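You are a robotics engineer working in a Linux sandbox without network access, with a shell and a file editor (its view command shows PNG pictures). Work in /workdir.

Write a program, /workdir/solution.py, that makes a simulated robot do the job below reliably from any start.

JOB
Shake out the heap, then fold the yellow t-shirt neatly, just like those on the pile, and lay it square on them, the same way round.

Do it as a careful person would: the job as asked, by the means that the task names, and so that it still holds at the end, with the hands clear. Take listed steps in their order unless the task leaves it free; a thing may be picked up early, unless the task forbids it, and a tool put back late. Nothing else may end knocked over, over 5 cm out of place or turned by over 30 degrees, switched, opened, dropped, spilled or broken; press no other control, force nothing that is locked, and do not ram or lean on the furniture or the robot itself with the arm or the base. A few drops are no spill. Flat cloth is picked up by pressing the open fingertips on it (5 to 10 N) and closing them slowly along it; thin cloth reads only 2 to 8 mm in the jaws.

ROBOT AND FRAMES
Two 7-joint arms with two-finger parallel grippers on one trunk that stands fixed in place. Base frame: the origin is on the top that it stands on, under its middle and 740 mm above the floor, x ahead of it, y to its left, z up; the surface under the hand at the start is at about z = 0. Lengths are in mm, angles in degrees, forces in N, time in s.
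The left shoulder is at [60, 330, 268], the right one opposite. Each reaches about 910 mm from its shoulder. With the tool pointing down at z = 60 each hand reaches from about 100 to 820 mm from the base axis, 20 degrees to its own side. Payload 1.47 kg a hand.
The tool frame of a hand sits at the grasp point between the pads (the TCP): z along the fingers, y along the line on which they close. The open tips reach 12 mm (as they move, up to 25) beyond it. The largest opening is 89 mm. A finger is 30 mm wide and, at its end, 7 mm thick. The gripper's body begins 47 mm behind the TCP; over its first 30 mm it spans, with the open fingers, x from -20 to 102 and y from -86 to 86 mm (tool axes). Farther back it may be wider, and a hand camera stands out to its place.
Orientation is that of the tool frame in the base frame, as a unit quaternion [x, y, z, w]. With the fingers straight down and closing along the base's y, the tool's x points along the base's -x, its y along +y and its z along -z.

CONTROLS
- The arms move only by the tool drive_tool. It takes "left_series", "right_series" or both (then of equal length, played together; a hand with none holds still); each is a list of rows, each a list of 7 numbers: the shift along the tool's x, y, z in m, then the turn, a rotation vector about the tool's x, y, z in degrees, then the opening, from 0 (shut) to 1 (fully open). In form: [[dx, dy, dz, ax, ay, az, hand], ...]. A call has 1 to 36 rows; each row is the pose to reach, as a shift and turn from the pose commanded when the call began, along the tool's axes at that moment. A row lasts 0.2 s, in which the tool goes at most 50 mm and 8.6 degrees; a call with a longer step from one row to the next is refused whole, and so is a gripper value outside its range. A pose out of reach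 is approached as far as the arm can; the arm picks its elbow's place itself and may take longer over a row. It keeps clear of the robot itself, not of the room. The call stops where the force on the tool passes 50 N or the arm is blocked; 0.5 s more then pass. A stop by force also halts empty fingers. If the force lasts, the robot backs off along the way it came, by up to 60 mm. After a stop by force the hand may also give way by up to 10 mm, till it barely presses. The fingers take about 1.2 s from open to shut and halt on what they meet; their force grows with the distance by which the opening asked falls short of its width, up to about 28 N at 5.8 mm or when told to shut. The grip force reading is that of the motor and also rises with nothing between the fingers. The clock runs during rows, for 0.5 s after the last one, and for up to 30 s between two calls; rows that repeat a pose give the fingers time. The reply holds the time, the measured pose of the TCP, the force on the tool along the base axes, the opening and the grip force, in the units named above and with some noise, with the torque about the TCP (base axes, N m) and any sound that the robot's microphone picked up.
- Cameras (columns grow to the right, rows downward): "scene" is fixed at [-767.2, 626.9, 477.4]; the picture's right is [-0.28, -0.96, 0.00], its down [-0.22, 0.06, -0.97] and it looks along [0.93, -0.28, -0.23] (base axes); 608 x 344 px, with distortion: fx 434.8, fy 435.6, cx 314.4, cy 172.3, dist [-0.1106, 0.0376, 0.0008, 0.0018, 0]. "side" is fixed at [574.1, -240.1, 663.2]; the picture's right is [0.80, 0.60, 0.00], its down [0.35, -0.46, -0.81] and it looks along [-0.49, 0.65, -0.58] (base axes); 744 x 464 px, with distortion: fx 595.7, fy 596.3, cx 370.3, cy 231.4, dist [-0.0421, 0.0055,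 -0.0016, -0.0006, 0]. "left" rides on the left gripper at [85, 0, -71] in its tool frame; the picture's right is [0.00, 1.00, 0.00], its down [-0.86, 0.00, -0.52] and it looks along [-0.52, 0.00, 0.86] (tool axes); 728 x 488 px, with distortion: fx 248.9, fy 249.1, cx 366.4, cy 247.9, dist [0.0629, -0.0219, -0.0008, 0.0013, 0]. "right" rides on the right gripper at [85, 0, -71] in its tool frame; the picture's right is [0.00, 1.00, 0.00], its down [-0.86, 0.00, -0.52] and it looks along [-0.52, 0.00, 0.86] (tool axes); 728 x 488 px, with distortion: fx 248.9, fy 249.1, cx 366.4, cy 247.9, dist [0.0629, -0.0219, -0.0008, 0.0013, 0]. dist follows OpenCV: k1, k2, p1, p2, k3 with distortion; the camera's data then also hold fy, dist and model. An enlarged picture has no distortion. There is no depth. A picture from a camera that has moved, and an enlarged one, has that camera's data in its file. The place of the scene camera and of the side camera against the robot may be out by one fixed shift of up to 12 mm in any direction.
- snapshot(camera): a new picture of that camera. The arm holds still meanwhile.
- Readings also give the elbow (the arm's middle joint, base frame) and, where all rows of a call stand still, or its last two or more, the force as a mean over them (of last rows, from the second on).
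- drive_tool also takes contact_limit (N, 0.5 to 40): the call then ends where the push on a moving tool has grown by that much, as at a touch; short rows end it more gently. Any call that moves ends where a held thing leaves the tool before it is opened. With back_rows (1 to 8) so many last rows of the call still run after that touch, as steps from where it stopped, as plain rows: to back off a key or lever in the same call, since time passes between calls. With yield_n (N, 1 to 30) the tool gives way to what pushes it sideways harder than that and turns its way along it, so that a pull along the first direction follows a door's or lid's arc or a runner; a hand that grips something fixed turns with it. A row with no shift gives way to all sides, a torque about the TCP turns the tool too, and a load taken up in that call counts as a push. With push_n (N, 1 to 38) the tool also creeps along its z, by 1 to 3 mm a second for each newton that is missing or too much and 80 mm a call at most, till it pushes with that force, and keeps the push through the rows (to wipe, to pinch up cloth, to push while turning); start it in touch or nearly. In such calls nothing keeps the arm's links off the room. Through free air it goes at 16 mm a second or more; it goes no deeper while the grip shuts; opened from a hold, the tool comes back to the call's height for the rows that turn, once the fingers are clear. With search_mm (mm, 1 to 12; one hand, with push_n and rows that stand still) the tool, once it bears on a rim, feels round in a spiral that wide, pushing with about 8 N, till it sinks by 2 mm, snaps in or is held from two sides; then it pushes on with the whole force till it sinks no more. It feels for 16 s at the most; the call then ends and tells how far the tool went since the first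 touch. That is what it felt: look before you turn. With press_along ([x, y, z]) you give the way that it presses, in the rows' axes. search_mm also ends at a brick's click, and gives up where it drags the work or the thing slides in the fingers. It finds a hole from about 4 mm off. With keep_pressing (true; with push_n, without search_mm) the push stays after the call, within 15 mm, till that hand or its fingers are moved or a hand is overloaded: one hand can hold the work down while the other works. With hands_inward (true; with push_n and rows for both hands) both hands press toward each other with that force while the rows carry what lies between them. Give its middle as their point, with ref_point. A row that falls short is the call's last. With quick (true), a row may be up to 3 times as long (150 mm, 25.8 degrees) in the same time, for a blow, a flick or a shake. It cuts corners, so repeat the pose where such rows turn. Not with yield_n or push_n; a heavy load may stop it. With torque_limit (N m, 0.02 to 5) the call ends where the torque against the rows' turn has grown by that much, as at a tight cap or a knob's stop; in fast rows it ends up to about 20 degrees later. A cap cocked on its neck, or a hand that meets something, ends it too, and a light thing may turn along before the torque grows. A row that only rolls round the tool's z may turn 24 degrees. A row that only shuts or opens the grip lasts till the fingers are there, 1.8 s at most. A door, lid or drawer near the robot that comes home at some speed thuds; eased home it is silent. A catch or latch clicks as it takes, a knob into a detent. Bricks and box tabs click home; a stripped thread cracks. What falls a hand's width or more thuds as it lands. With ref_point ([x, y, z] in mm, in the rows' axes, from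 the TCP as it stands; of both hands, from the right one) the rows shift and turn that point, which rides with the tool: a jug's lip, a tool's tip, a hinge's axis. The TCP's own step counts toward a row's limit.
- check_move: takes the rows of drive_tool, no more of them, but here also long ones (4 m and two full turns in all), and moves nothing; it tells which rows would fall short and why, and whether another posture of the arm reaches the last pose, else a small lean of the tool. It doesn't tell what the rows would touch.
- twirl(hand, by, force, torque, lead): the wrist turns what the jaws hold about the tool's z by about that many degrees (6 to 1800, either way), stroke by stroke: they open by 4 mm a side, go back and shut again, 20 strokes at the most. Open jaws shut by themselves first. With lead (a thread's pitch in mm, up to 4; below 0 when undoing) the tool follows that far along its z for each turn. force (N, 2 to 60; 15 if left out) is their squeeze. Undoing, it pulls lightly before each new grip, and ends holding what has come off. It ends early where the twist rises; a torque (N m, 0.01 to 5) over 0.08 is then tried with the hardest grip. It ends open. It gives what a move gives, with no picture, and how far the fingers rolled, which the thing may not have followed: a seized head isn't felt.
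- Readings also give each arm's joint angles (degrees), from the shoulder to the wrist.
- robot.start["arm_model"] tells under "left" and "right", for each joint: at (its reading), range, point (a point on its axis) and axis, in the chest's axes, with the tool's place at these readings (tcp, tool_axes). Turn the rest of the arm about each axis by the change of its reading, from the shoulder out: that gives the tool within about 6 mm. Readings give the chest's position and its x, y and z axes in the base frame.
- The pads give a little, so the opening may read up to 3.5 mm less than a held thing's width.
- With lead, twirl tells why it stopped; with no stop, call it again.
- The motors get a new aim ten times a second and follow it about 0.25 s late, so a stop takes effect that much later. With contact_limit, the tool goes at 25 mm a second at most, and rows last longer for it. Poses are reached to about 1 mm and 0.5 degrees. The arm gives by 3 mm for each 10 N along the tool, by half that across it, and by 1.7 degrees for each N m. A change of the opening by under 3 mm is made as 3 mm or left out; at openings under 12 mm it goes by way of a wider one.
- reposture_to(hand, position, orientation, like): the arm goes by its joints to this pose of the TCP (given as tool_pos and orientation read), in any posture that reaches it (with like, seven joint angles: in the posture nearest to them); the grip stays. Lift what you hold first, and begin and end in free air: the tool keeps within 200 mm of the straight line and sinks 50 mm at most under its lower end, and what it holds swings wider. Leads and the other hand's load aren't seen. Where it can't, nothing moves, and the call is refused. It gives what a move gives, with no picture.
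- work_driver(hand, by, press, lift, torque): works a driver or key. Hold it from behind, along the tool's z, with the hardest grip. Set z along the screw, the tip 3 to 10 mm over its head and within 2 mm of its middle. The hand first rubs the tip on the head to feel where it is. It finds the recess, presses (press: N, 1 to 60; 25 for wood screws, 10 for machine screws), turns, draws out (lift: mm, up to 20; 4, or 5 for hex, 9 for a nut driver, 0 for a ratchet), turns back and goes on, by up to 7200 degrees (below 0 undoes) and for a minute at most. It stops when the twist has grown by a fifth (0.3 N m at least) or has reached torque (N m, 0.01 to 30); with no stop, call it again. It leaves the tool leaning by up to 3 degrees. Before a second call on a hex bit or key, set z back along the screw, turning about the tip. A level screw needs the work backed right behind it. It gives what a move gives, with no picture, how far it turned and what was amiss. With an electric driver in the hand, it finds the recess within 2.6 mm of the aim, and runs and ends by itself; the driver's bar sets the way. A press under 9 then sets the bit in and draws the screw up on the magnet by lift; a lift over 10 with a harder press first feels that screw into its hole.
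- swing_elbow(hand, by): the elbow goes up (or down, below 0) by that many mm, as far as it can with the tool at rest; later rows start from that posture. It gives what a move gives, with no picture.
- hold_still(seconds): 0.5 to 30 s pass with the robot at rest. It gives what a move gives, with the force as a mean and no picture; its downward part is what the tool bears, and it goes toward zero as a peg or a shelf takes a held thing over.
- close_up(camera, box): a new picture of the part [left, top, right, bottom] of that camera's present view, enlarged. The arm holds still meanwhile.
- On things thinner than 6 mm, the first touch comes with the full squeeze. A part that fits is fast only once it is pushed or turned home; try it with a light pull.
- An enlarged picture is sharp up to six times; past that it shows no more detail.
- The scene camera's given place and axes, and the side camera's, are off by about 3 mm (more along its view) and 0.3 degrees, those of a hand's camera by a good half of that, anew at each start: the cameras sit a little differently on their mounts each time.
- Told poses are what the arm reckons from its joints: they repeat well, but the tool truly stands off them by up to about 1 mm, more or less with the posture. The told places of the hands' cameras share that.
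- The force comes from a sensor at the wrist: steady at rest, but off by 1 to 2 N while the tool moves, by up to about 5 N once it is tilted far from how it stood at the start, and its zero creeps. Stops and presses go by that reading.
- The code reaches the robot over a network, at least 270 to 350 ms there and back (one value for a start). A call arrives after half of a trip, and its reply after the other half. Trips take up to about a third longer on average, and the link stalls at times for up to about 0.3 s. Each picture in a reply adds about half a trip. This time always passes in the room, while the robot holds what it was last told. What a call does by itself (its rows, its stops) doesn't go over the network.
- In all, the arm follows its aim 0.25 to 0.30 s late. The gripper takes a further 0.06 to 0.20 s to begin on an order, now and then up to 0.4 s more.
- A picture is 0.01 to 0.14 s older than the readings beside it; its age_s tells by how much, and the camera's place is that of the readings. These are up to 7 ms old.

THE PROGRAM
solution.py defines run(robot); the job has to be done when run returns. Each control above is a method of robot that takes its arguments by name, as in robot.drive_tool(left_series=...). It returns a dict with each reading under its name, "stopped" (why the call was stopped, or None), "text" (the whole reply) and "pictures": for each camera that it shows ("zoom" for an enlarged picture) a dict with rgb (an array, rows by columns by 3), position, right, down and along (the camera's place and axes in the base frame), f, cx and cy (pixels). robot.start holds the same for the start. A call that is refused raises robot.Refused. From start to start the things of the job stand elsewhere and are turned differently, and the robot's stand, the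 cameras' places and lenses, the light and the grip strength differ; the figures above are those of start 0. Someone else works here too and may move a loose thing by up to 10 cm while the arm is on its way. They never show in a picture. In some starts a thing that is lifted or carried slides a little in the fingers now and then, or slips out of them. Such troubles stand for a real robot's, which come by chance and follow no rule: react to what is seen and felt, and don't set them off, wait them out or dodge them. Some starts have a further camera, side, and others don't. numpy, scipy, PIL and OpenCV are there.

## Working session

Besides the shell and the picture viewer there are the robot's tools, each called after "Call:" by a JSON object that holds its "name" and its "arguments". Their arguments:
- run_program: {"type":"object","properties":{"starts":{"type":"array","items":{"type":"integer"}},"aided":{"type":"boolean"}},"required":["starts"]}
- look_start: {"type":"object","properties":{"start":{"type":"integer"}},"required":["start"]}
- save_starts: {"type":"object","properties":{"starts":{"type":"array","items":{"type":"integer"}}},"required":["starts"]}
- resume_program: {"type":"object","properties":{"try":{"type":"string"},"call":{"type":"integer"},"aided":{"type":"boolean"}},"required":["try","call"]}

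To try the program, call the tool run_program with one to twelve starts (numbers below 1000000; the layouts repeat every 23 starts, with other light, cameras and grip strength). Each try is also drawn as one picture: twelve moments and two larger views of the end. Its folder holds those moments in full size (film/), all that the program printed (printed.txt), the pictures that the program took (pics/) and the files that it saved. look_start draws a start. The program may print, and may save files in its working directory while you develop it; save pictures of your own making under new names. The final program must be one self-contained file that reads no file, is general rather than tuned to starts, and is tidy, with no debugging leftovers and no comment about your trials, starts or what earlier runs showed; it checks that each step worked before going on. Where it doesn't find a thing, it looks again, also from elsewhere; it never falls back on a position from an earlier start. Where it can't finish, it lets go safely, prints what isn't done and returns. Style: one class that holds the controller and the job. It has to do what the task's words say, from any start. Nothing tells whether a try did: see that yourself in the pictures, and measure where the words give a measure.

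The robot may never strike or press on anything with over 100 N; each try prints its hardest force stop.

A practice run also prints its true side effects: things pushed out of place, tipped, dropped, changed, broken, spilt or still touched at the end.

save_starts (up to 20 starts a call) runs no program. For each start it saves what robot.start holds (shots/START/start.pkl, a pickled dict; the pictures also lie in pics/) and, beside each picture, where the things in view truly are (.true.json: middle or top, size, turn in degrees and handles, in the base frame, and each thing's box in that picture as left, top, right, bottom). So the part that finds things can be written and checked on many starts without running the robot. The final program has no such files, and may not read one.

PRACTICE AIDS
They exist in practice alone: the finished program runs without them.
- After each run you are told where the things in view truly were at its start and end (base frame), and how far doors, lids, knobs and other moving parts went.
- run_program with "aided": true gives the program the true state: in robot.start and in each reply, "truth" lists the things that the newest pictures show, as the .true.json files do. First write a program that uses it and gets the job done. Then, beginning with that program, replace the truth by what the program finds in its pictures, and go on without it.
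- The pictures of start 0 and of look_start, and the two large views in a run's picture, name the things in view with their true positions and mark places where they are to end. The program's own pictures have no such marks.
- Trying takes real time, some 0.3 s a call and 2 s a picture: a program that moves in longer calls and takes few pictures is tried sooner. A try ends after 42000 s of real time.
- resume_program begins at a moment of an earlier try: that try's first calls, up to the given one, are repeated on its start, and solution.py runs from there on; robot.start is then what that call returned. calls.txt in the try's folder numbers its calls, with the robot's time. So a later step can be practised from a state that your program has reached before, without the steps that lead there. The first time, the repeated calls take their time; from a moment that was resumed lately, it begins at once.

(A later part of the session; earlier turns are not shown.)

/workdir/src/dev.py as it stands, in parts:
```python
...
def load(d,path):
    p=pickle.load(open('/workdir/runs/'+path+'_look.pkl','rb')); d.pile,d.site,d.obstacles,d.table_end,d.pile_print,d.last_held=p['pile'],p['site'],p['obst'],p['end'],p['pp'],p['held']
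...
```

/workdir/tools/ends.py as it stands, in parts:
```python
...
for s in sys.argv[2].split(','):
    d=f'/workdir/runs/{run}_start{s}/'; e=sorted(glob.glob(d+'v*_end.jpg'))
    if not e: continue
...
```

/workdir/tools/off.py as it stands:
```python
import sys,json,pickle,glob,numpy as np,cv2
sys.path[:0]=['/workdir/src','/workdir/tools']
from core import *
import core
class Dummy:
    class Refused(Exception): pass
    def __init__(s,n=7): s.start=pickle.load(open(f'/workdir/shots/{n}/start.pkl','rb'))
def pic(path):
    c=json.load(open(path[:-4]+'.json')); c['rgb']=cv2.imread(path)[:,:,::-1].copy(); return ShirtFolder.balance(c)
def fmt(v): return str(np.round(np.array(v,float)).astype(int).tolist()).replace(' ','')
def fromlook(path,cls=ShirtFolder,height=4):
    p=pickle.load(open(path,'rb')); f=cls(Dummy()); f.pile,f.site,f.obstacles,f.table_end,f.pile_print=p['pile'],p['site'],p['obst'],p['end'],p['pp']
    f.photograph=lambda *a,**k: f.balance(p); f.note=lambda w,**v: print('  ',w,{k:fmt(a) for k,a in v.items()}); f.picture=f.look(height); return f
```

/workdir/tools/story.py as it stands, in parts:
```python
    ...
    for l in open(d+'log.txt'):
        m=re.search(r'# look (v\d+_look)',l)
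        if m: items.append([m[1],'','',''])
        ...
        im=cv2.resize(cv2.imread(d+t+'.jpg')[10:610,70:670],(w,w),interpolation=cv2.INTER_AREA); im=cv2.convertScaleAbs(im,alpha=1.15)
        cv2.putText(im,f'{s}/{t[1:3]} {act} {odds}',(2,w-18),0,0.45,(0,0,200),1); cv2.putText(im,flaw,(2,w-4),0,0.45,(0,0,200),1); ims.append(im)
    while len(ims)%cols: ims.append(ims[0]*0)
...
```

View /workdir/viz/a.jpg

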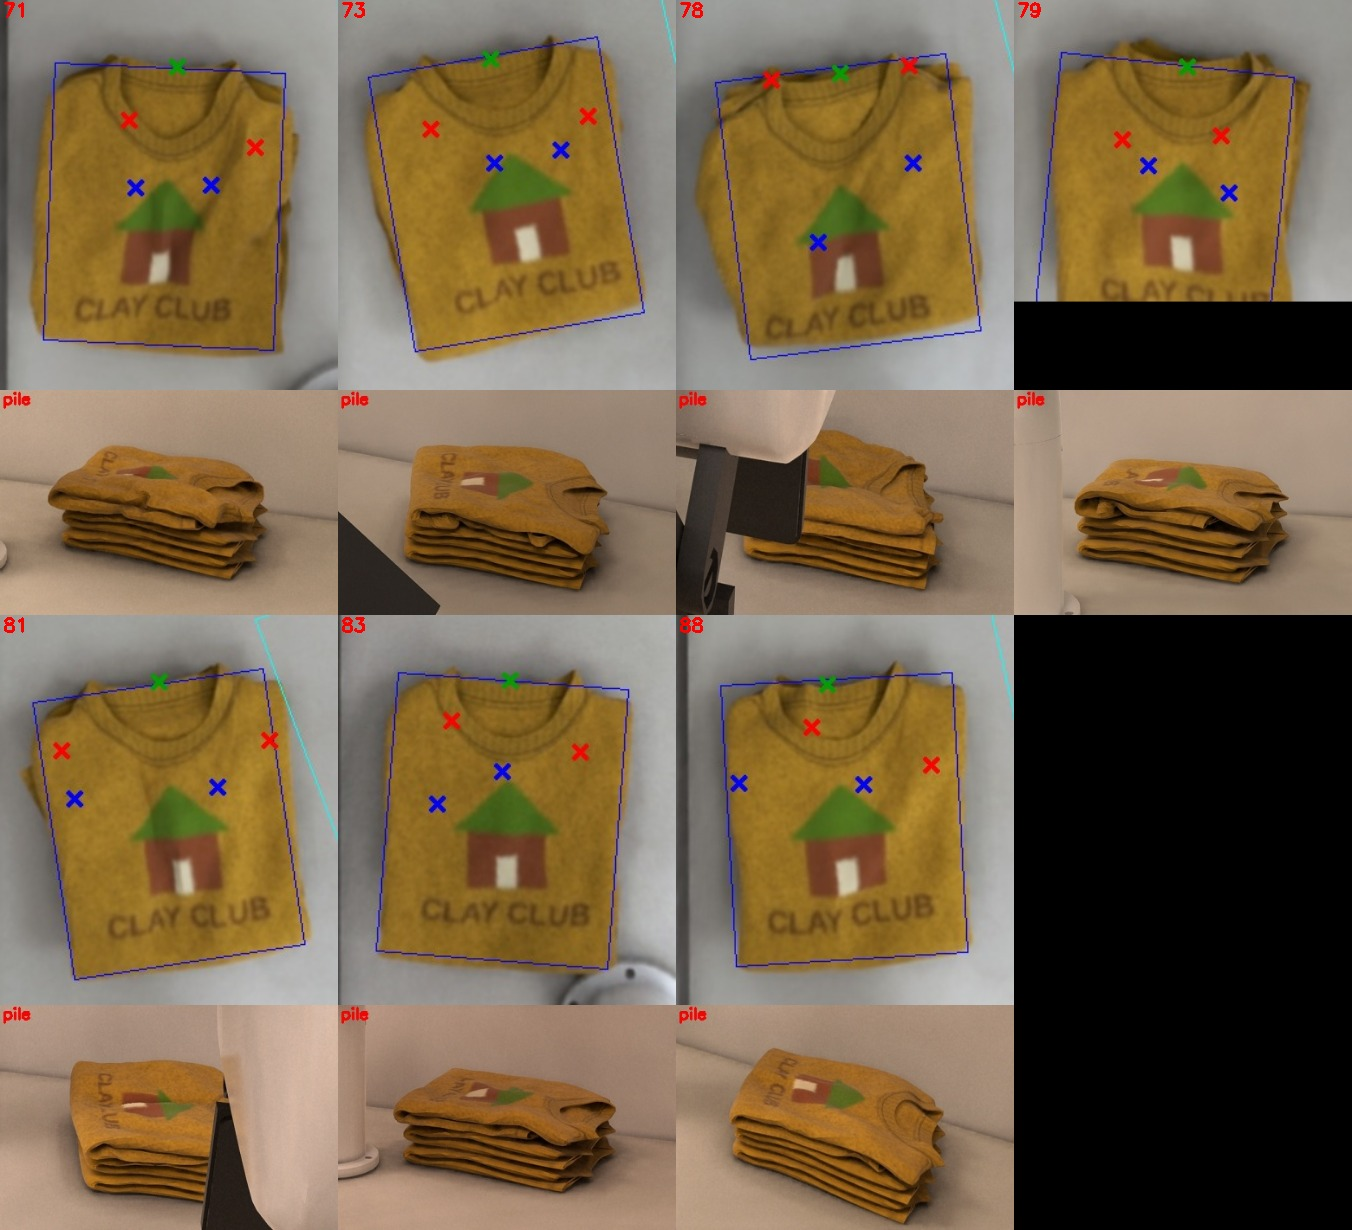

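```bash
cd /workdir && grep -B12 -m1 "# setback the left hand fell" runs/046_start75/log.txt | cut -c1-330; echo;  grep -B4 "# setback the left hand fell" runs/046_start75/log.txt | tail -5| cut -c1-330; echo; grep -B7 -m1 "# setback the right hand fell" runs/046_start79/log.txt | cut -c1-330; echo; for s in 72 78; do grep "# survey" runs/046_start$s/log.txt | cut -c1-150; grep -B9 -m1 "# setback stopped" runs/046_start$s/log.txt | cut -c1-250; echo; done
```

```text
[228 622s r4661] # package frame=[439,321,8] size=[225,182] mark=[-12,-3,-1] length=0.3 width=0.2 jut=0.4 fill=1.0 middle=0.2 turn=0.1
[230 622s r4662] # >> stack 
[231 626s r4664]   l[336,568,380]t12 F1 w88.8 r[351,-299,300]t0 F0 w88.8 [-40,-28,-5,118,6,82,-45] [6,-37,0,134,0,83,6] repos  
[232 626s r4664] # pinch g={l:([392,403,0] [2,-15] 8.3) r:([417,228,0] [-2,15] 8.3)}
[233 628s r4666]   l[392,403,189]t15 F1 w88.8 r[350,-300,300]t0 F0 w88.8 [-16,-22,-6,141,14,64,-20] [6,-37,0,134,0,83,6] repos  
[234 631s r4668]   l[392,403,190]t15 F1 w88.8 r[418,227,190]t15 F0 w88.8 [-16,-22,-6,141,14,64,-19] [47,30,9,83,7,57,43] repos  
[235 634s r4670]   l[392,403,95]t15 F1 w48.0 r[417,229,95]t15 F0 w47.6 [-14,-12,-7,150,18,47,-25] [47,36,9,90,7,44,41] drive  
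[236 638s r4682]   l[391,403,14]t15 F1 w48.0 r[417,228,14]t15 F0 w47.6 [-12,2,-7,152,29,33,-36] [47,43,9,92,7,35,40] drive contact_limit 
[237 640s r4715]   l[395,382,13]t15 F4 w8.4 r[414,249,13]t15 F2 w7.2 [-10,1,-5,153,30,31,-34] [49,46,9,87,7,36,42] drive push_n 
[238 643s r4774]   l[415,384,189]t15 F1 w7.6 r[434,253,189]t15 F1 w7.2 [-12,-18,-5,139,15,63,-16] [48,37,9,72,6,61,44] drive  
[239 647s r4841]   l[390,665,190]t0 F1 w7.6 r[388,535,191]t68 F2 w6.8 [-23,1,-23,118,1,61,-46] [67,81,11,28,1,3,60] drive  
[240 650s r4891]   l[387,665,155]t0 F1 w7.6 r[388,532,159]t66 F3 w6.8 [-23,3,-23,122,1,55,-47] [68,85,4,25,0,4,66] drive  right hand out of reach, approached as far as the arm can: row 5 (row 5: the arm is stretched; short by 4.0 mm and 4.0 degrees)
[240 650s r4891] # setback the left hand fell short 

[465 1236s r8439]   l[382,352,13]t15 F5 w7.6 r[406,229,14]t17 F3 w7.2 [2,-2,-12,158,33,28,-29] [56,40,2,100,2,24,44] drive push_n 
[466 1239s r8476]   l[401,355,189]t15 F2 w7.2 r[426,235,189]t15 F1 w6.8 [-4,-24,-10,144,13,61,-8] [48,33,8,78,7,60,40] drive  
[467 1242s r8518]   l[386,660,191]t0 F2 w7.2 r[388,535,193]t67 F3 w6.4 [-15,0,-31,120,0,60,-45] [68,84,8,23,2,7,61] drive  right hand out of reach, approached as far as the arm can: row 12 (row 12: the arm is stretched; short by 4.0 mm and 1.0 degrees)
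[468 1245s r8545]   l[386,661,177]t1 F2 w7.2 r[387,535,183]t68 F3 w6.4 [-15,2,-31,120,2,59,-47] [68,85,6,23,2,5,62] drive  right hand out of reach, approached as far as the arm can: row 2 (row 2: the arm is stretched; short by 7.0 mm and 1.0 degrees)
[468 1245s r8545] # setback the left hand fell short 

[206 522s r3856]   l[399,349,13]t15 F3 w7.9 r[439,224,14]t15 F4 w3.5 [2,0,-10,156,35,26,-23] [64,47,-6,84,-14,43,52] drive push_n 
[207 526s r3929]   l[418,353,182]t15 F2 w7.7 r[457,230,180]t15 F0 w3.5 [-4,-22,-8,143,14,57,-1] [43,39,12,70,6,64,32] drive  
[208 530s r4009]   l[231,651,182]t1 F1 w7.3 r[221,525,184]t50 F0 w3.5 [-22,-23,-37,138,-16,62,-53] [69,59,16,57,10,18,68] drive  
[209 534s r4099]   l[136,662,60]t1 F3 w7.3 r[126,531,63]t62 F6 w3.5 [-24,-16,-56,154,-24,38,-64] [59,81,50,53,18,15,41] drive  
[210 536s r4170]   l[156,662,55]t2 F9 w7.7 r[140,528,61]t63 F14 w3.5 [-19,-12,-56,152,-20,36,-63] [58,82,50,52,18,17,40] drive  
[211 538s r4243]   l[155,662,56]t2 F1 w31.7 r[139,530,64]t63 F3 w31.9 [-20,-12,-56,152,-20,37,-63] [58,82,51,52,18,17,39] drive  
[212 541s r4296]   l[160,682,97]t15 F1 w31.7 r[142,504,94]t52 F0 w31.7 [-29,-26,-48,158,-46,33,-43] [60,69,37,56,17,28,57] drive  
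[212 541s r4296] # setback the right hand fell short 

[10 16s r15] # survey end=[720,537] pile=([280,379,5] [108,89] 37.0) mark=[256,378,7] site=[220,65,10] obst=([530,-140,0] [60,90] 78.0) ([502,-140,0] 
[157 413s r3401] # flat frame=[243,29,16] length=413.2 crease=6.0 size=0.1 hem=0.3 sides=0.5 neck=0.5 collar=0.2 skew=0.3 slope=0.5 sleeves=0.7
[157 413s r3401] # >> fold_side 
[157 413s r3401] # pinch g={l:([652,-2,0] [0,0] 15.8) r:([375,-100,0] [0,0] 15.8)}
[158 416s r3403]   l[530,-2,189]t0 F0 w88.8 r[350,-300,300]t0 F0 w88.8 [34,21,1,92,0,67,51] [6,-37,0,134,0,83,6] repos  
[159 417s r3404]   l[530,-1,190]t0 F0 w88.8 r[253,-99,190]t0 F1 w88.8 [34,21,1,92,0,66,51] [48,-33,2,149,1,64,33] repos  
[160 420s r3405]   l[652,-1,95]t25 F1 w36.1 r[375,-100,95]t0 F1 w36.1 [41,33,-10,98,-17,29,63] [42,-6,-6,143,0,42,21] drive  
[161 425s r3418]   l[652,-2,16]t26 F1 w36.1 r[375,-99,11]t21 F1 w36.1 [37,41,-8,102,-16,14,62] [38,5,-9,154,-75,5,88] drive contact_limit 
[162 426s r3438]   l[649,11,14]t26 F2 w2.8 r[372,-86,9]t21 F3 w3.6 [36,40,-8,104,-16,12,62] [39,7,-8,152,-74,6,90] drive push_n 
[163 430s r3492]   l[638,51,47]t48 F1 w2.8 r[352,-20,45]t47 F1 w3.6 [-35,57,56,118,-14,1,25] [57,35,8,103,-33,84,66] drive  stopped in row 14 (left hand): the arm was blocked (forearm on something outside); the com
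[163 430s r3492] # setback stopped in row 14 (left hand): the arm was blocked (forearm on something outside); the commanded pose is now the measured one 

[10 18s r17] # survey end=[713,533] pile=([323,374,7] [107,89] 36.7) mark=[300,373,9] site=[220,50,12] obst=([526,-142,0] [59,88] 78.0) ([498,-142,0] 
[142 386s r3260] # flat frame=[234,36,15] length=416.4 crease=6.4 size=0.1 hem=0.2 sides=0.3 neck=0.1 collar=0.0 skew=0.9 slope=0.5 sleeves=0.2
[142 386s r3260] # >> fold_side 
[142 386s r3260] # pinch g={l:([646,3,0] [0,0] 15.4) r:([363,-88,0] [0,0] 30.4)}
[143 389s r3262]   l[523,3,191]t0 F1 w88.7 r[350,-300,300]t0 F0 w88.7 [35,19,0,94,0,66,51] [6,-37,0,134,0,83,6] repos  
[144 392s r3264]   l[523,4,191]t0 F1 w88.7 r[241,-88,190]t0 F0 w88.7 [35,19,0,94,0,66,51] [52,-33,2,149,1,64,22] repos  
[145 394s r3265]   l[646,3,94]t25 F1 w36.0 r[364,-88,95]t0 F0 w35.7 [43,34,-12,97,-20,33,65] [45,-6,-7,143,-1,42,9] drive  
[146 398s r3280]   l[646,3,15]t25 F1 w36.0 r[363,-88,10]t11 F1 w35.7 [41,41,-11,101,-20,19,67] [45,4,-7,156,-10,9,17] drive contact_limit 
[147 400s r3301]   l[643,17,12]t25 F1 w4.1 r[357,-76,7]t11 F2 w2.0 [40,40,-12,103,-21,17,67] [46,5,-6,155,-12,9,21] drive push_n 
[148 404s r3355]   l[631,60,50]t47 F1 w3.2 r[340,-15,46]t48 F1 w2.0 [-35,53,54,121,-20,-4,30] [67,35,-2,103,-28,83,49] drive  stopped in row 13 (left hand): the arm was blocked (forearm on something outside); the com
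[148 404s r3355] # setback stopped in row 13 (left hand): the arm was blocked (forearm on something outside); the commanded pose is now the measured one 
```

```bash
cd /workdir && grep -n -B6 -A4 "swing_elbow" exp/core_v*.py | tail -30; grep -h "swing" runs/04[2-5]_start*/log.txt | head -12 | cut -c1-220; cat tools/elb.py; cat tools/kin.py | head -40
```

```text
exp/core_v5.py-907-            return {hand: (spot(self.site, u, v, z), (0, 0), cameras[hand]) for hand, v in sides.items()}
exp/core_v5.py-908-
exp/core_v5.py-909-        self.move(self.lifted(200), across(320, 460, 20))
exp/core_v5.py-910-        span = self.stretch(most)
exp/core_v5.py-911-        self.shake()
exp/core_v5.py-912-        self.move(across(410, 450, 30), across(405, 410, 30), pace=40)
exp/core_v5.py:913:        self.call("swing_elbow", hand=LEFT, by=30)
exp/core_v5.py-914-        self.move(across(280, 285, 20), across(np.interp(span, (330, 420), (20, 95)), 25), pace=40)
exp/core_v5.py-915-        trust = 0.85 if span > 230 else 0.3
exp/core_v5.py-916-        self.last_held = [(self.tip(hand)[:2], trust * pair[hand].chance) for hand in HANDS]
exp/core_v5.py-917-        self.release({hand: -heading(self.site[2]) for hand in HANDS})
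[52 124s r1469]   l[590,523,410]t5 F1 w4.5 r[651,234,408]t49 F2 w3.6 [-11,20,-15,59,7,97,79] [36,37,13,57,-10,37,-54] swing  left hand out of reach, approached as far as the arm can: row 1
[48 117s r1314]   l[576,381,410]t0 F1 w2.8 r[651,-51,410]t18 F1 w3.7 [4,14,-12,66,3,100,93] [37,26,-22,55,14,82,-81] swing  left hand out of reach, approached as far as the arm can: row 1
[67 168s r1944]   l[578,373,411]t0 F1 w4.7 r[651,-43,409]t18 F1 w4.7 [8,14,-17,65,4,101,93] [26,27,-1,53,3,83,-30] swing  left hand out of reach, approached as far as the arm can: row 1
[121 300s r3271]   l[575,381,410]t0 F1 w4.0 r[652,-51,409]t18 F1 w4.0 [6,14,-15,65,4,101,92] [32,26,-13,54,10,82,-79] swing  left hand out of reach, approached as far as the arm can: row 1
[153 376s r4200]   l[590,297,411]t0 F1 w4.7 r[637,33,408]t22 F0 w3.7 [15,18,-16,60,5,103,56] [29,28,7,54,-6,77,-66] swing  left hand out of reach, approached as far as the arm can: row 1
[185 453s r5157]   l[595,270,410]t0 F1 w4.0 r[632,61,409]t25 F1 w3.7 [15,20,-12,58,4,103,104] [33,29,-4,53,12,75,-70] swing  left hand out of reach, approached as far as the arm can: row 1
[217 530s r5911]   l[576,382,410]t0 F1 w5.3 r[653,-52,410]t18 F1 w4.0 [2,14,-11,66,2,101,93] [39,27,-25,54,16,83,-82] swing  left hand out of reach, approached as far as the arm can: row 1
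[236 580s r6448]   l[578,367,411]t0 F1 w4.7 r[649,-37,408]t18 F1 w4.7 [11,14,-20,65,5,101,48] [26,28,-1,52,3,83,-75] swing  left hand out of reach, approached as far as the arm can: row 1
[306 758s r7930]   l[595,274,411]t0 F1 w3.7 r[632,56,411]t25 F1 w3.7 [21,20,-22,58,8,104,102] [31,28,0,54,10,74,-70] swing  left hand out of reach, approached as far as the arm can: row 1
[84 190s r1883]   l[588,391,409]t0 F1 w2.0 r[645,163,409]t39 F1 w2.8 [-1,17,-8,61,2,102,96] [30,32,12,59,1,52,-65] swing  left hand out of reach, approached as far as the arm can: row 1
[151 360s r3392]   l[590,381,410]t0 F1 w4.8 r[642,174,408]t39 F0 w3.6 [0,18,-9,60,3,102,97] [28,34,19,55,-5,54,-62] swing  left hand out of reach, approached as far as the arm can: row 1
[170 404s r3873]   l[572,456,410]t0 F2 w3.6 r[661,99,409]t32 F1 w3.1 [-4,16,-14,63,4,101,88] [32,31,4,54,-1,63,-68] swing  left hand out of reach, approached as far as the arm can: row 1
import sys,re,glob; sys.path.insert(0,'/workdir/tools')
from off import *
from kin import Arm
A={h:Arm(h) for h in HANDS}; f=ShirtFolder(Dummy()); thr=float(sys.argv[2])
for d in sorted(glob.glob(f'/workdir/runs/{sys.argv[1]}_start*'),key=lambda d:int(d.split('start')[1])):
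    L=open(d+'/log.txt').read().split('\n'); act=''; wall=None; out=[]
    for l in L:
        m=re.search(r'survey end=\[(\d+),(\d+)',l)
        if m: wall=int(m[2])
        m=re.search(r'# >> (\w+)',l)
        if m: act=m[1].replace('shake_','')
        m=re.search(r'^\[(\d+) .*w[\d.]+ (\[[-\d,]+\]) (\[[-\d,]+\]) (\w+)(.*)',l)
        if m and wall:
            q=np.radians(eval(m[2])); t,R,P,_=A[LEFT].fk(q); tip=t+R[:,2]*23
            c,reach=f.spheres(LEFT,tip,Rotation.from_matrix(R)); gap=wall-P[3][1]
            if gap<thr: out.append(f"  {m[1]} {act} {m[4][:3]} {fmt(tip)} t{np.degrees(np.arccos(-R[2,2])):.0f}>{bearing(R[:,2]):.0f} q{m[2]} gap{gap:.0f} model{wall-c[0,ELBOW,1]:.0f} x{P[3][0]:.0f}"+(' BLOCK' if 'blocked' in m[5] else ''))
    print(d.split('start')[1],wall,len(out)); print('\n'.join(out[:int(sys.argv[3])]))
import numpy as np,pickle,sys
from scipy.spatial.transform import Rotation as Rot
sys.path.insert(0,'/workdir/exp')
from base import down
ST=pickle.load(open('/workdir/shots/7/start.pkl','rb'))
class Arm:
    def __init__(s,h,st=ST):
        m=st['arm_model'][h]; s.q0=np.radians(m['at']); s.lim=np.radians(m['range'])
        s.P=np.array(m['point'])+[0,0,268]; s.A=np.array(m['axis']); s.A/=np.linalg.norm(s.A,axis=1)[:,None]
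        s.tcp=np.array(m['tcp'])+[0,0,268]; s.R0=Rot.from_matrix(np.array(m['tool_axes']).T).as_matrix()
    def fk(s,q):
        Rm=np.eye(3); t=np.zeros(3); P=[];A=[]
        for i in range(7):
            p=Rm@s.P[i]+t; a=Rm@s.A[i]; P.append(p);A.append(a)
            Ri=Rot.from_rotvec(a*(q[i]-s.q0[i])).as_matrix()
            Rm=Ri@Rm; t=Ri@(t-p)+p
        return Rm@s.tcp+t,Rm@s.R0,np.array(P),np.array(A)
    def ik(s,p,R,q,it=60):
        q=q.copy(); R=R.as_matrix()
        for _ in range(it):
            t,Rm,P,A=s.fk(q)
            e=np.r_[(p-t)/300,Rot.from_matrix(R@Rm.T).as_rotvec()]
            J=np.vstack([np.cross(A,t-P).T/300,A.T])
            Ji=J.T@np.linalg.inv(J@J.T+1e-3*np.eye(6))
            mid=s.lim.mean(1); half=(s.lim[:,1]-s.lim[:,0])/2
            g=-((q-mid)/half)**9*0.1-0.2*q*np.array([0,0,1,0,.5,0,0])
            dq=Ji@e+(np.eye(7)-np.linalg.pinv(J)@J)@g
            q=np.clip(q+dq*min(1,0.3/np.abs(dq).max()),s.lim[:,0],s.lim[:,1])
        t,Rm,P,A=s.fk(q)
        return q,np.linalg.norm(p-t),np.degrees(Rot.from_matrix(R@Rm.T).magnitude()),P
    def solve(s,p,R,sg):
        best=None; p=np.array(p,float); hd=np.arctan2(p[1]-s.P[0][1],p[0]-60)*(-1 if sg>0 else 1)
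        for q6 in (80,0,-50):
            for q7 in (0,):
                q=np.radians([0,0,0,100,0,q6,q7]); q[0]=hd
                r=s.ik(p,R,q,80); c=r[1]+r[2]+abs(r[0][2])+abs(r[0][4])
                if best is None or c<best[0]: best=(c,r)
        return best[1]
if __name__=='__main__':
    np.set_printoptions(precision=0,suppress=True,linewidth=200)
```

```bash
cd /workdir && python3 - <<'E'
import re,glob
for f in sorted(glob.glob('runs/046_start*/log.txt')):
    L=open(f).read().split('\n'); ye=re.search(r'end=\[\d+,(\d+)',''.join(L))[1]
    for i,l in enumerate(L):
        if '>> fold_side' in l:
            j=next(k for k in range(i,len(L)) if 'push_n' in L[k])
            while 'push_n' in L[j+1] or 'push_n' in L[j+2] or 'push_n' in L[j+3] or 'push_n' in L[j+4]: j+=1
            g=lambda s:(re.search(r'l(\[.*?\]t\d+)',s)[1],re.findall(r'\[(?:-?\d+,){6}-?\d+\]',s)[0])
            a,b=g(L[j]),g(L[j+1])
            if int(a[0].split(',')[1])<int(b[0].split(',')[1]): print(f[14:16],ye,*a,'->',*b)
E
```

```text
69 735 [579,244,5]t0 [9,28,1,116,-1,36,26] -> [563,296,14]t45 [-27,29,15,122,58,46,-46]
71 635 [641,137,10]t26 [37,34,-18,116,-24,11,64] -> [616,215,16]t45 [-60,61,61,119,-14,21,12]
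71 635 [646,133,9]t26 [34,34,-15,114,-28,12,64] -> [626,201,15]t48 [-61,65,61,123,-27,10,16]
72 537 [649,11,14]t26 [36,40,-8,104,-16,12,62] -> [638,51,47]t48 [-35,57,56,118,-14,1,25]
72 537 [615,2,5]t1 [31,47,-1,82,0,50,69] -> [602,85,16]t40 [-17,39,35,114,42,24,10]
73 738 [644,199,15]t27 [-1,30,12,124,-5,0,23] -> [629,279,17]t43 [-63,56,59,119,-6,20,-6]
75 738 [626,238,7]t11 [15,31,-4,114,-10,27,58] -> [619,273,15]t45 [-36,42,30,106,37,46,-4]
75 738 [617,215,4]t0 [11,34,1,105,-1,41,52] -> [606,271,14]t45 [-32,38,25,111,45,45,-7]
76 631 [645,132,10]t26 [34,34,-15,114,-28,12,66] -> [630,177,16]t49 [-53,59,59,125,3,3,-3]
78 533 [643,17,12]t25 [40,40,-12,103,-21,17,67] -> [631,60,50]t47 [-35,53,54,121,-20,-4,30]
78 533 [619,1,5]t5 [33,45,-2,87,-2,44,77] -> [598,82,16]t40 [-21,40,41,118,42,16,14]
79 732 [639,233,9]t21 [19,30,-9,120,-18,12,44] -> [625,283,18]t46 [-63,56,58,117,4,25,-10]
79 732 [621,199,5]t5 [13,33,0,109,-2,34,55] -> [608,280,19]t45 [-33,38,25,110,44,46,-7]
81 533 [567,19,5]t1 [32,38,-1,98,1,44,77] -> [549,81,15]t40 [-23,34,46,127,58,12,2]
83 585 [610,80,4]t0 [25,40,0,95,0,45,58] -> [604,155,14]t40 [-18,38,27,111,42,37,2]
83 585 [608,58,4]t0 [26,41,1,92,-1,46,69] -> [592,134,15]t45 [-28,39,40,118,49,27,0]
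88 529 [603,5,4]t0 [32,45,-1,85,1,49,66] -> [593,82,15]t35 [-10,36,29,114,40,26,14]
```

```bash
cd /workdir && python3 -c "
import pickle;st=pickle.load(open('shots/7/start.pkl','rb'));print(st['arm_model']['left']['range'])"; for s in 69 76 88; do grep -B16 "# setback the fingers" runs/046_start$s/log.txt | grep -v "^\S* \S* \S* # \(truth\|truepile\|corners\|flat\)" | cut -c1-210 | sed 's/\[[0-9]* [0-9]*s r[0-9]*\]//'; echo; done; grep -B6 "# setback the cloth sl" runs/046_start88/log.txt | cut -c1-210;  grep -B8 "# setback no room" runs/046_start69/log.txt | cut -c1-210
```

```text
[[-175.0, 175.0], [-116.0, 118.0], [-175.0, 175.0], [-3.0, 181.0], [-175.0, 175.0], [-95.0, 178.0], [-175.0, 175.0]]
 # pinch g={l:([555,472,0] [0,0] 101.7) r:([607,220,0] [0,0] 101.7)}
   l[471,472,190]t0 F0 w88.8 r[350,-300,300]t0 F0 w88.3 [-20,-6,0,126,0,60,83] [6,-37,0,134,0,83,6] repos  
   l[471,472,190]t0 F0 w88.8 r[523,221,189]t11 F0 w88.3 [-20,-6,0,126,0,60,83] [47,45,3,58,1,67,-53] repos  
   l[555,472,95]t0 F0 w35.6 r[609,219,96]t18 F0 w35.6 [-17,16,1,116,0,48,86] [42,57,4,55,1,50,-58] drive  
   l[554,472,7]t0 F1 w35.6 r[608,220,17]t25 F1 w35.6 [-17,26,1,118,0,36,86] [55,66,-11,52,-13,46,-42] drive contact_limit 
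   l[556,473,6]t0 F8 w6.9 r[618,222,6]t25 F8 w0.0 [-17,26,1,118,0,35,86] [54,70,-11,48,-12,47,-42] drive push_n 
   l[556,473,6]t0 F8 w6.9 r[617,220,18]t25 F1 w0.0 [-17,26,1,118,0,35,86] [54,68,-11,48,-12,48,-43] drive  
   l[556,473,6]t0 F8 w6.9 r[617,220,19]t25 F1 w46.5 [-17,26,1,118,0,35,86] [54,68,-11,48,-12,48,-43] drive  
   l[556,473,6]t0 F8 w6.9 r[607,220,18]t25 F1 w46.5 [-17,26,1,118,0,35,86] [56,66,-11,52,-13,47,-42] drive contact_limit 
   l[556,473,6]t0 F8 w6.9 r[610,220,14]t25 F1 w0.0 [-17,26,1,118,0,35,86] [55,68,-11,51,-13,47,-42] drive push_n 
   l[556,473,6]t0 F8 w6.9 r[609,220,34]t25 F1 w0.0 [-17,26,1,118,0,35,86] [55,65,-11,52,-13,49,-42] drive  
   l[556,473,6]t0 F8 w6.9 r[610,219,34]t25 F1 w55.7 [-17,26,1,118,0,35,86] [55,65,-11,52,-13,49,-42] drive  
   l[556,473,6]t0 F8 w6.9 r[608,220,21]t25 F1 w55.7 [-17,26,1,118,0,35,86] [55,66,-11,52,-13,48,-42] drive contact_limit 
   l[556,473,6]t0 F8 w6.9 r[611,220,16]t25 F1 w0.0 [-17,26,1,118,0,35,86] [55,67,-11,51,-13,48,-42] drive push_n 
   l[556,473,6]t0 F8 w6.9 r[609,219,35]t25 F1 w0.0 [-17,26,1,118,0,35,86] [55,65,-11,52,-13,49,-42] drive  
   l[556,473,6]t0 F8 w6.9 r[610,220,36]t25 F1 w66.5 [-17,26,1,118,0,35,86] [55,65,-11,51,-13,49,-42] drive  
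 # setback the fingers closed on nothing 

 # pinch g={l:([514,400,0] [0,0] 19.8) r:([242,318,0] [0,0] 19.8)}
   l[514,400,189]t0 F1 w88.9 r[351,-299,300]t0 F1 w88.5 [-5,-1,-3,120,0,61,11] [6,-37,0,134,0,83,6] repos  
   l[514,400,190]t0 F0 w88.9 r[241,320,189]t20 F1 w88.5 [-5,-1,-3,121,0,60,11] [69,26,5,91,5,44,50] repos  
   l[513,399,95]t0 F1 w35.5 r[243,318,95]t10 F1 w35.9 [-5,7,-3,128,0,45,11] [71,38,3,84,1,48,53] drive  
   l[513,400,7]t0 F1 w35.5 r[242,319,7]t0 F1 w35.9 [-8,18,0,131,0,31,11] [73,54,2,69,-2,57,55] drive contact_limit 
   l[514,400,2]t0 F0 w0.0 r[243,321,6]t0 F7 w3.9 [-8,19,0,131,0,30,11] [73,54,2,69,-2,57,56] drive push_n 
   l[513,400,22]t0 F0 w0.0 r[243,321,6]t0 F7 w3.9 [-8,16,0,131,0,34,11] [73,54,2,69,-2,57,56] drive  
   l[514,400,22]t0 F1 w46.0 r[243,321,6]t0 F7 w3.9 [-8,16,0,131,0,34,11] [73,54,2,69,-2,57,56] drive  
   l[514,399,7]t0 F1 w46.0 r[243,321,6]t0 F7 w3.9 [-8,18,0,131,0,31,11] [73,54,2,69,-2,57,56] drive contact_limit 
   l[514,399,1]t0 F2 w0.0 r[243,321,6]t0 F7 w3.9 [-9,19,0,131,1,30,10] [73,54,2,69,-2,57,56] drive push_n 
   l[513,399,21]t0 F0 w0.0 r[243,321,6]t0 F7 w3.9 [-8,16,0,131,1,33,10] [73,54,2,69,-2,57,56] drive  
   l[514,399,21]t0 F0 w56.2 r[243,321,6]t0 F7 w3.9 [-8,16,0,131,1,33,10] [73,54,2,69,-2,57,56] drive  
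   l[514,400,7]t0 F0 w56.2 r[243,321,6]t0 F7 w3.9 [-8,18,-1,131,0,31,11] [73,54,2,69,-2,57,56] drive contact_limit 
   l[514,399,2]t0 F1 w0.0 r[243,321,6]t0 F7 w3.9 [-8,19,-1,131,0,30,11] [73,54,2,69,-2,57,56] drive push_n 
   l[513,399,21]t0 F1 w0.0 r[243,321,6]t0 F7 w3.9 [-8,16,-1,131,0,33,11] [73,54,2,69,-2,57,56] drive  
   l[514,400,22]t0 F1 w65.9 r[243,321,6]t0 F7 w3.9 [-8,16,-1,131,0,33,11] [73,54,2,69,-2,57,56] drive  
 # setback the fingers closed on nothing 

 # pinch g={l:([646,-25,0] [0,0] 33.2) r:([354,-84,0] [0,0] 18.2)}
   l[521,-25,191]t0 F1 w88.4 r[351,-300,300]t0 F1 w88.8 [37,22,1,90,0,68,71] [6,-37,0,134,0,83,6] repos  
   l[521,-25,191]t0 F1 w88.4 r[230,-84,190]t0 F1 w88.8 [37,22,1,90,0,68,71] [53,-34,2,150,1,64,36] repos  
   l[647,-26,95]t20 F1 w35.6 r[354,-83,95]t0 F1 w35.6 [42,39,-8,86,-15,43,79] [47,-7,-7,144,-1,42,23] drive  
   l[646,-25,21]t32 F2 w35.6 r[354,-85,11]t16 F1 w35.6 [20,41,10,107,-6,1,65] [43,4,-8,157,-42,6,59] drive contact_limit 
   l[641,-16,18]t32 F1 w0.4 r[351,-71,9]t16 F6 w4.4 [19,40,11,110,-6,-1,65] [44,5,-7,156,-42,6,61] drive push_n 
   l[641,-16,38]t32 F2 w0.4 r[351,-71,9]t16 F5 w4.4 [18,38,12,110,-6,2,64] [44,5,-7,156,-43,6,61] drive  
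   l[641,-16,38]t32 F2 w45.6 r[351,-71,9]t16 F5 w4.4 [18,38,12,110,-6,2,64] [44,5,-7,156,-43,6,61] drive  
   l[646,-25,24]t32 F1 w45.6 r[351,-71,9]t16 F5 w4.4 [21,40,10,107,-6,1,66] [44,5,-7,156,-43,6,61] drive contact_limit 
   l[640,-16,21]t32 F1 w0.0 r[351,-71,9]t16 F5 w4.4 [20,40,10,110,-6,-1,65] [44,5,-7,156,-43,6,61] drive push_n 
   l[640,-16,41]t32 F1 w0.0 r[351,-71,9]t16 F5 w4.4 [19,37,11,110,-5,2,65] [44,5,-7,156,-43,6,61] drive  
   l[640,-16,41]t32 F2 w56.4 r[351,-71,9]t16 F5 w4.4 [19,37,11,110,-5,2,65] [44,5,-7,156,-43,6,61] drive  
   l[646,-25,26]t32 F2 w56.4 r[351,-71,9]t16 F5 w4.4 [20,40,10,107,-5,1,65] [44,5,-7,156,-43,6,61] drive contact_limit 
   l[640,-16,24]t32 F1 w0.0 r[351,-71,9]t16 F5 w4.4 [19,39,11,110,-5,0,64] [44,5,-7,156,-43,6,61] drive push_n 
   l[640,-16,44]t32 F1 w0.0 r[351,-71,9]t16 F5 w4.4 [19,37,12,110,-5,2,64] [44,5,-7,156,-43,6,61] drive  
   l[641,-16,44]t32 F1 w66.4 r[351,-71,9]t16 F5 w4.4 [19,37,12,110,-5,2,64] [44,5,-7,156,-43,6,61] drive  
 # setback the fingers closed on nothing 

[140 360s r3383]   l[328,248,189]t5 F1 w88.8 r[456,-10,190]t0 F1 w88.8 [16,-33,0,148,2,69,139] [37,8,2,110,0,62,-85] repos  
[141 362s r3384]   l[269,247,95]t10 F1 w35.6 r[454,-10,95]t0 F1 w35.6 [17,-33,2,164,5,58,139] [37,15,2,117,-1,48,-84] drive  
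[142 366s r3397]   l[269,247,10]t11 F1 w35.6 r[455,-10,9]t7 F2 w35.6 [14,-15,15,170,-4,34,155] [42,25,0,120,-11,35,-73] drive contact_limit 
[143 372s r3503]   l[270,248,8]t11 F9 w6.8 r[456,-9,7]t7 F8 w4.0 [13,-15,15,170,-5,33,155] [42,25,0,120,-12,35,-73] drive push_n 
[144 377s r3569]   l[504,300,457]t0 F1 w6.8 r[557,-18,456]t14 F1 w3.6 [10,2,-6,73,0,106,104] [30,18,1,56,3,92,-68] drive  
[145 381s r3633]   l[497,338,457]t0 F0 w6.8 r[564,-57,455]t14 F1 w0.0 [8,0,-9,75,0,106,99] [26,15,0,61,4,91,-73] drive_tool !! the cloth slipped from the right hand
[145 381s r3633] # setback the cloth slipped from the right hand 
[451 1210s r8641]   l[498,499,190]t0 F0 w88.3 r[350,-300,300]t0 F1 w88.8 [-18,1,-3,118,0,61,75] [6,-37,0,134,0,83,6] repos  
[452 1213s r8642]   l[498,498,190]t0 F0 w88.3 r[524,234,190]t14 F1 w88.8 [-18,1,-3,118,0,61,75] [51,44,0,61,-2,61,1] repos  
[453 1215s r8644]   l[533,498,95]t0 F0 w35.2 r[559,234,94]t14 F1 w35.6 [-17,14,-3,119,1,47,76] [48,54,1,59,-2,54,-2] drive  
[454 1220s r8656]   l[531,498,7]t0 F1 w35.6 r[559,234,11]t12 F1 w35.6 [-19,24,-1,121,0,35,76] [46,64,3,53,0,52,-4] drive contact_limit 
[455 1222s r8691]   l[534,499,5]t0 F7 w3.7 r[561,238,6]t12 F8 w2.8 [-19,24,-1,121,0,34,76] [46,66,3,51,0,52,-4] drive push_n 
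[456 1227s r8749]   l[297,418,482]t11 F0 w3.7 r[340,159,479]t14 F1 w2.3 [-18,-22,0,90,-2,123,81] [53,16,8,55,0,96,6] drive  
[457 1230s r8777]   l[297,418,481]t11 F1 w3.7 r[340,160,478]t14 F1 w2.3 [-19,-22,0,90,-2,123,81] [52,16,10,55,-1,96,6] drive quick 
[458 1236s r8856]   l[542,458,63]t0 F1 w3.7 r[589,201,63]t11 F1 w2.3 [-17,17,2,121,-1,42,85] [42,60,3,52,1,58,-12] drive  
[458 1236s r8856] # setback no room for the right arm 
```

```bash
cd /workdir && cat > tools/folds.py <<'E'
import sys,re,cv2,glob,numpy as np
# folds.py RUN s1,s2 width: per fold attempt a row: flat, right, left, package
run=sys.argv[1]; w=int(sys.argv[3]); rows=[]; per=int(sys.argv[4]) if len(sys.argv)>4 else 1
for s in sys.argv[2].split(','):
    s,_,only=s.partition(':'); d=f'/workdir/runs/{run}_start{s}/'; look=None; groups=[]; state=0
    for l in open(d+'log.txt'):
        m=re.search(r'# look (v\d+_look)',l)
        if m:
            look=m[1]
            if state: groups[-1].append(look)
        if '# flat' in l and state: state=0; groups[-1].pop()
        if '>> fold_side' in l and not state: groups.append([look]); state=1
    for k,g in enumerate(groups):
        if only and str(k) not in only: continue
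        ims=[]
        for t in g[:4]:
            im=cv2.convertScaleAbs(cv2.resize(cv2.imread(d+t+'.jpg')[30:570,130:610],(w,w*9//8),interpolation=cv2.INTER_AREA),alpha=1.15); cv2.putText(im,f'{s}/{t[1:3]}',(2,14),0,0.5,(0,0,200),1); ims.append(im)
        while len(ims)<4: ims.append(ims[0]*0)
        rows.append(np.hstack(ims))
while len(rows)%per: rows.append(rows[0]*0)
cv2.imwrite('/workdir/viz/a.jpg',np.vstack([np.hstack(rows[i:i+per]) for i in range(0,len(rows),per)]),[1,92])
E
python3 tools/folds.py 046 69,71:0,72:1,76,78:1,83:0 250 2
```

```text
(no output)
```

View /workdir/viz/a.jpg

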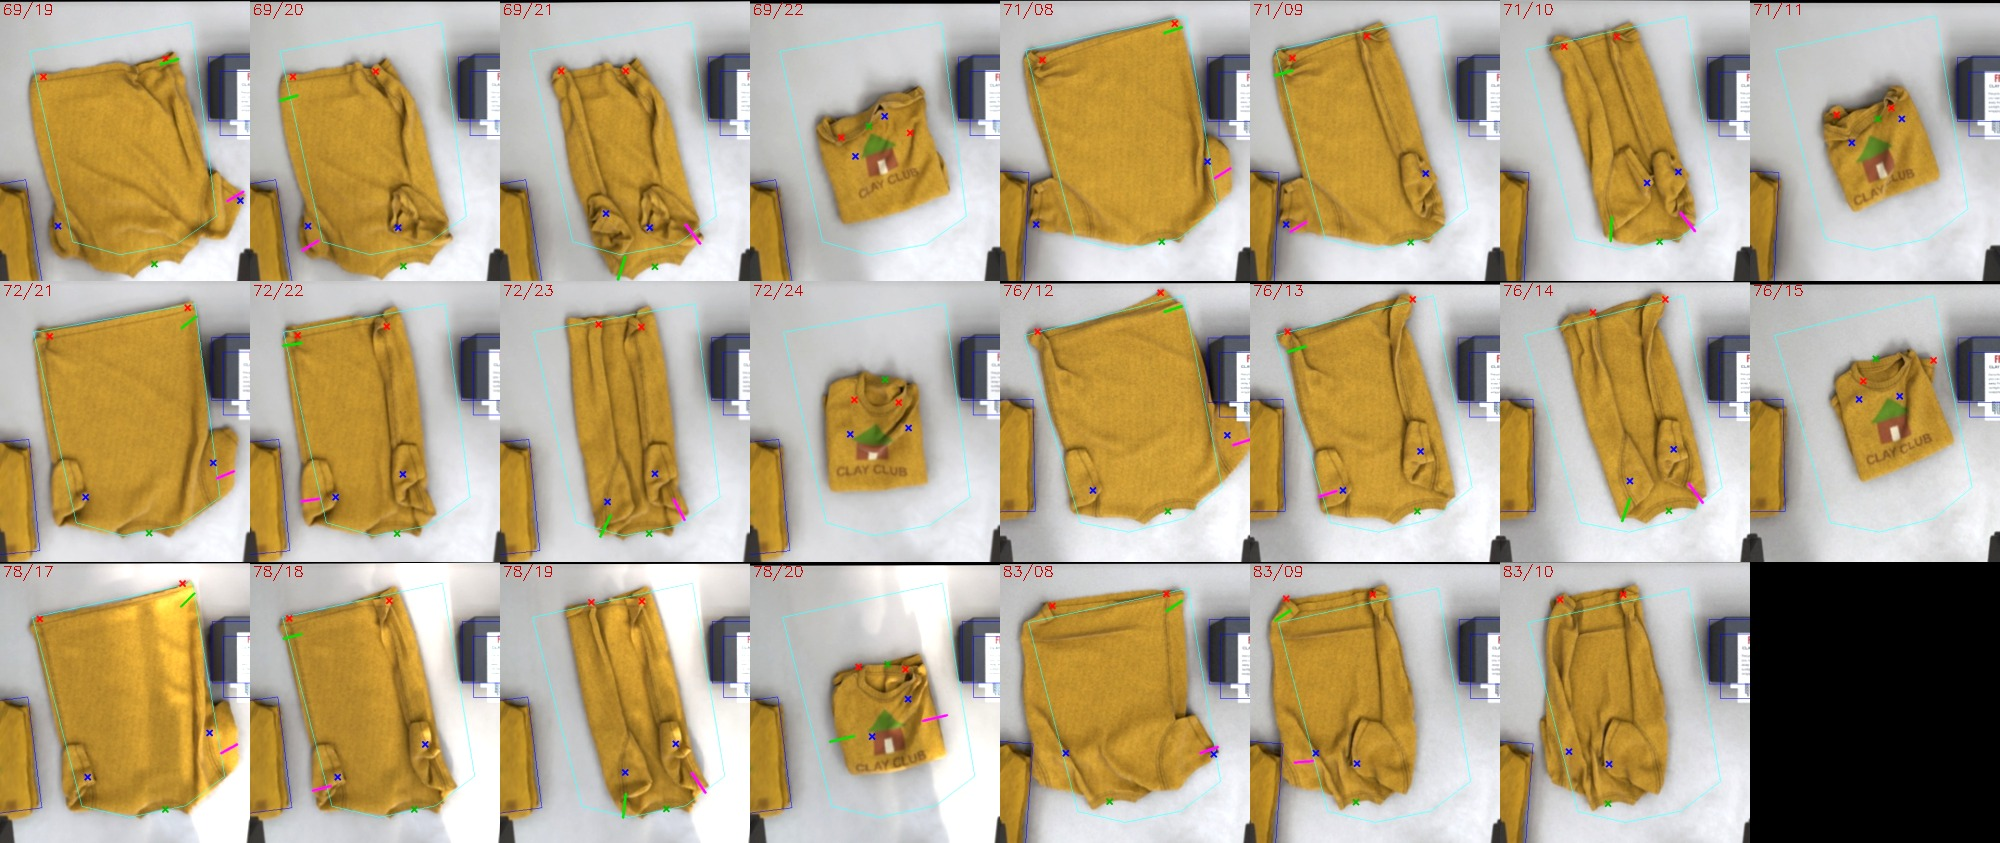

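```bash
cd /workdir && python3 tools/folds.py 046 71:1,73,75,79,81,83:1,88,72:0 250 2; grep -h -B1 ">> fold_side" runs/046_start*/log.txt | grep "# flat" | sed 's/.*# flat//' ; grep -c . /dev/null
```

```text
 frame=[184,255,16] length=403.7 crease=8.6 size=0.5 hem=0.6 sides=0.3 neck=0.4 collar=0.3 skew=0.4 slope=0.6 sleeves=-0.1
 frame=[234,147,17] length=410.4 crease=3.2 size=0.2 hem=0.0 sides=0.3 neck=0.8 collar=0.9 skew=0.7 slope=0.9 sleeves=0.1
 frame=[232,151,15] length=419.4 crease=4.5 size=0.2 hem=0.1 sides=0.2 neck=0.5 collar=0.4 skew=0.5 slope=0.5 sleeves=-0.4
 frame=[243,29,16] length=413.2 crease=6.0 size=0.1 hem=0.3 sides=0.5 neck=0.5 collar=0.2 skew=0.3 slope=0.5 sleeves=0.7
 frame=[211,76,9] length=420.4 crease=4.1 size=0.2 hem=0.1 sides=0.1 neck=0.2 collar=0.4 skew=0.5 slope=0.3 sleeves=0.3
 frame=[231,253,11] length=422.3 crease=2.6 size=0.3 hem=0.4 sides=0.3 neck=0.3 collar=0.3 skew=0.2 slope=0.3 sleeves=-0.8
 frame=[215,292,8] length=430.4 crease=2.9 size=0.6 hem=0.8 sides=1.0 neck=0.4 collar=0.0 skew=0.3 slope=0.5 sleeves=-0.6
 frame=[212,264,10] length=422.3 crease=3.4 size=0.3 hem=0.2 sides=0.6 neck=0.8 collar=0.2 skew=0.7 slope=0.7 sleeves=-0.5
 frame=[249,126,17] length=403.3 crease=3.8 size=0.5 hem=0.8 sides=0.6 neck=0.3 collar=0.2 skew=0.2 slope=0.4 sleeves=0.1
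 frame=[234,36,15] length=416.4 crease=6.4 size=0.1 hem=0.2 sides=0.3 neck=0.1 collar=0.0 skew=0.9 slope=0.5 sleeves=0.2
 frame=[214,38,14] length=416.9 crease=7.8 size=0.1 hem=0.3 sides=0.2 neck=1.0 collar=0.3 skew=0.7 slope=0.7 sleeves=0.1
 frame=[228,244,15] length=420.2 crease=4.2 size=0.2 hem=0.5 sides=0.3 neck=0.2 collar=0.1 skew=0.6 slope=0.5 sleeves=-1.0
 frame=[215,263,10] length=424.6 crease=2.7 size=0.4 hem=0.3 sides=0.2 neck=0.0 collar=0.0 skew=0.1 slope=0.2 sleeves=-0.9
 frame=[163,37,15] length=417.2 crease=3.0 size=0.1 hem=0.5 sides=0.2 neck=0.1 collar=0.3 skew=0.7 slope=0.6 sleeves=0.5
 frame=[234,185,4] length=401.1 crease=9.9 size=0.6 hem=0.2 sides=0.2 neck=0.2 collar=0.7 skew=0.7 slope=0.7 sleeves=0.7
 frame=[210,110,12] length=412.2 crease=2.8 size=0.1 hem=0.0 sides=0.2 neck=0.3 collar=0.2 skew=0.1 slope=0.1 sleeves=-0.8
 frame=[216,96,6] length=408.4 crease=2.8 size=0.3 hem=0.2 sides=0.1 neck=0.3 collar=0.0 skew=0.1 slope=0.2 sleeves=-0.1
0
```

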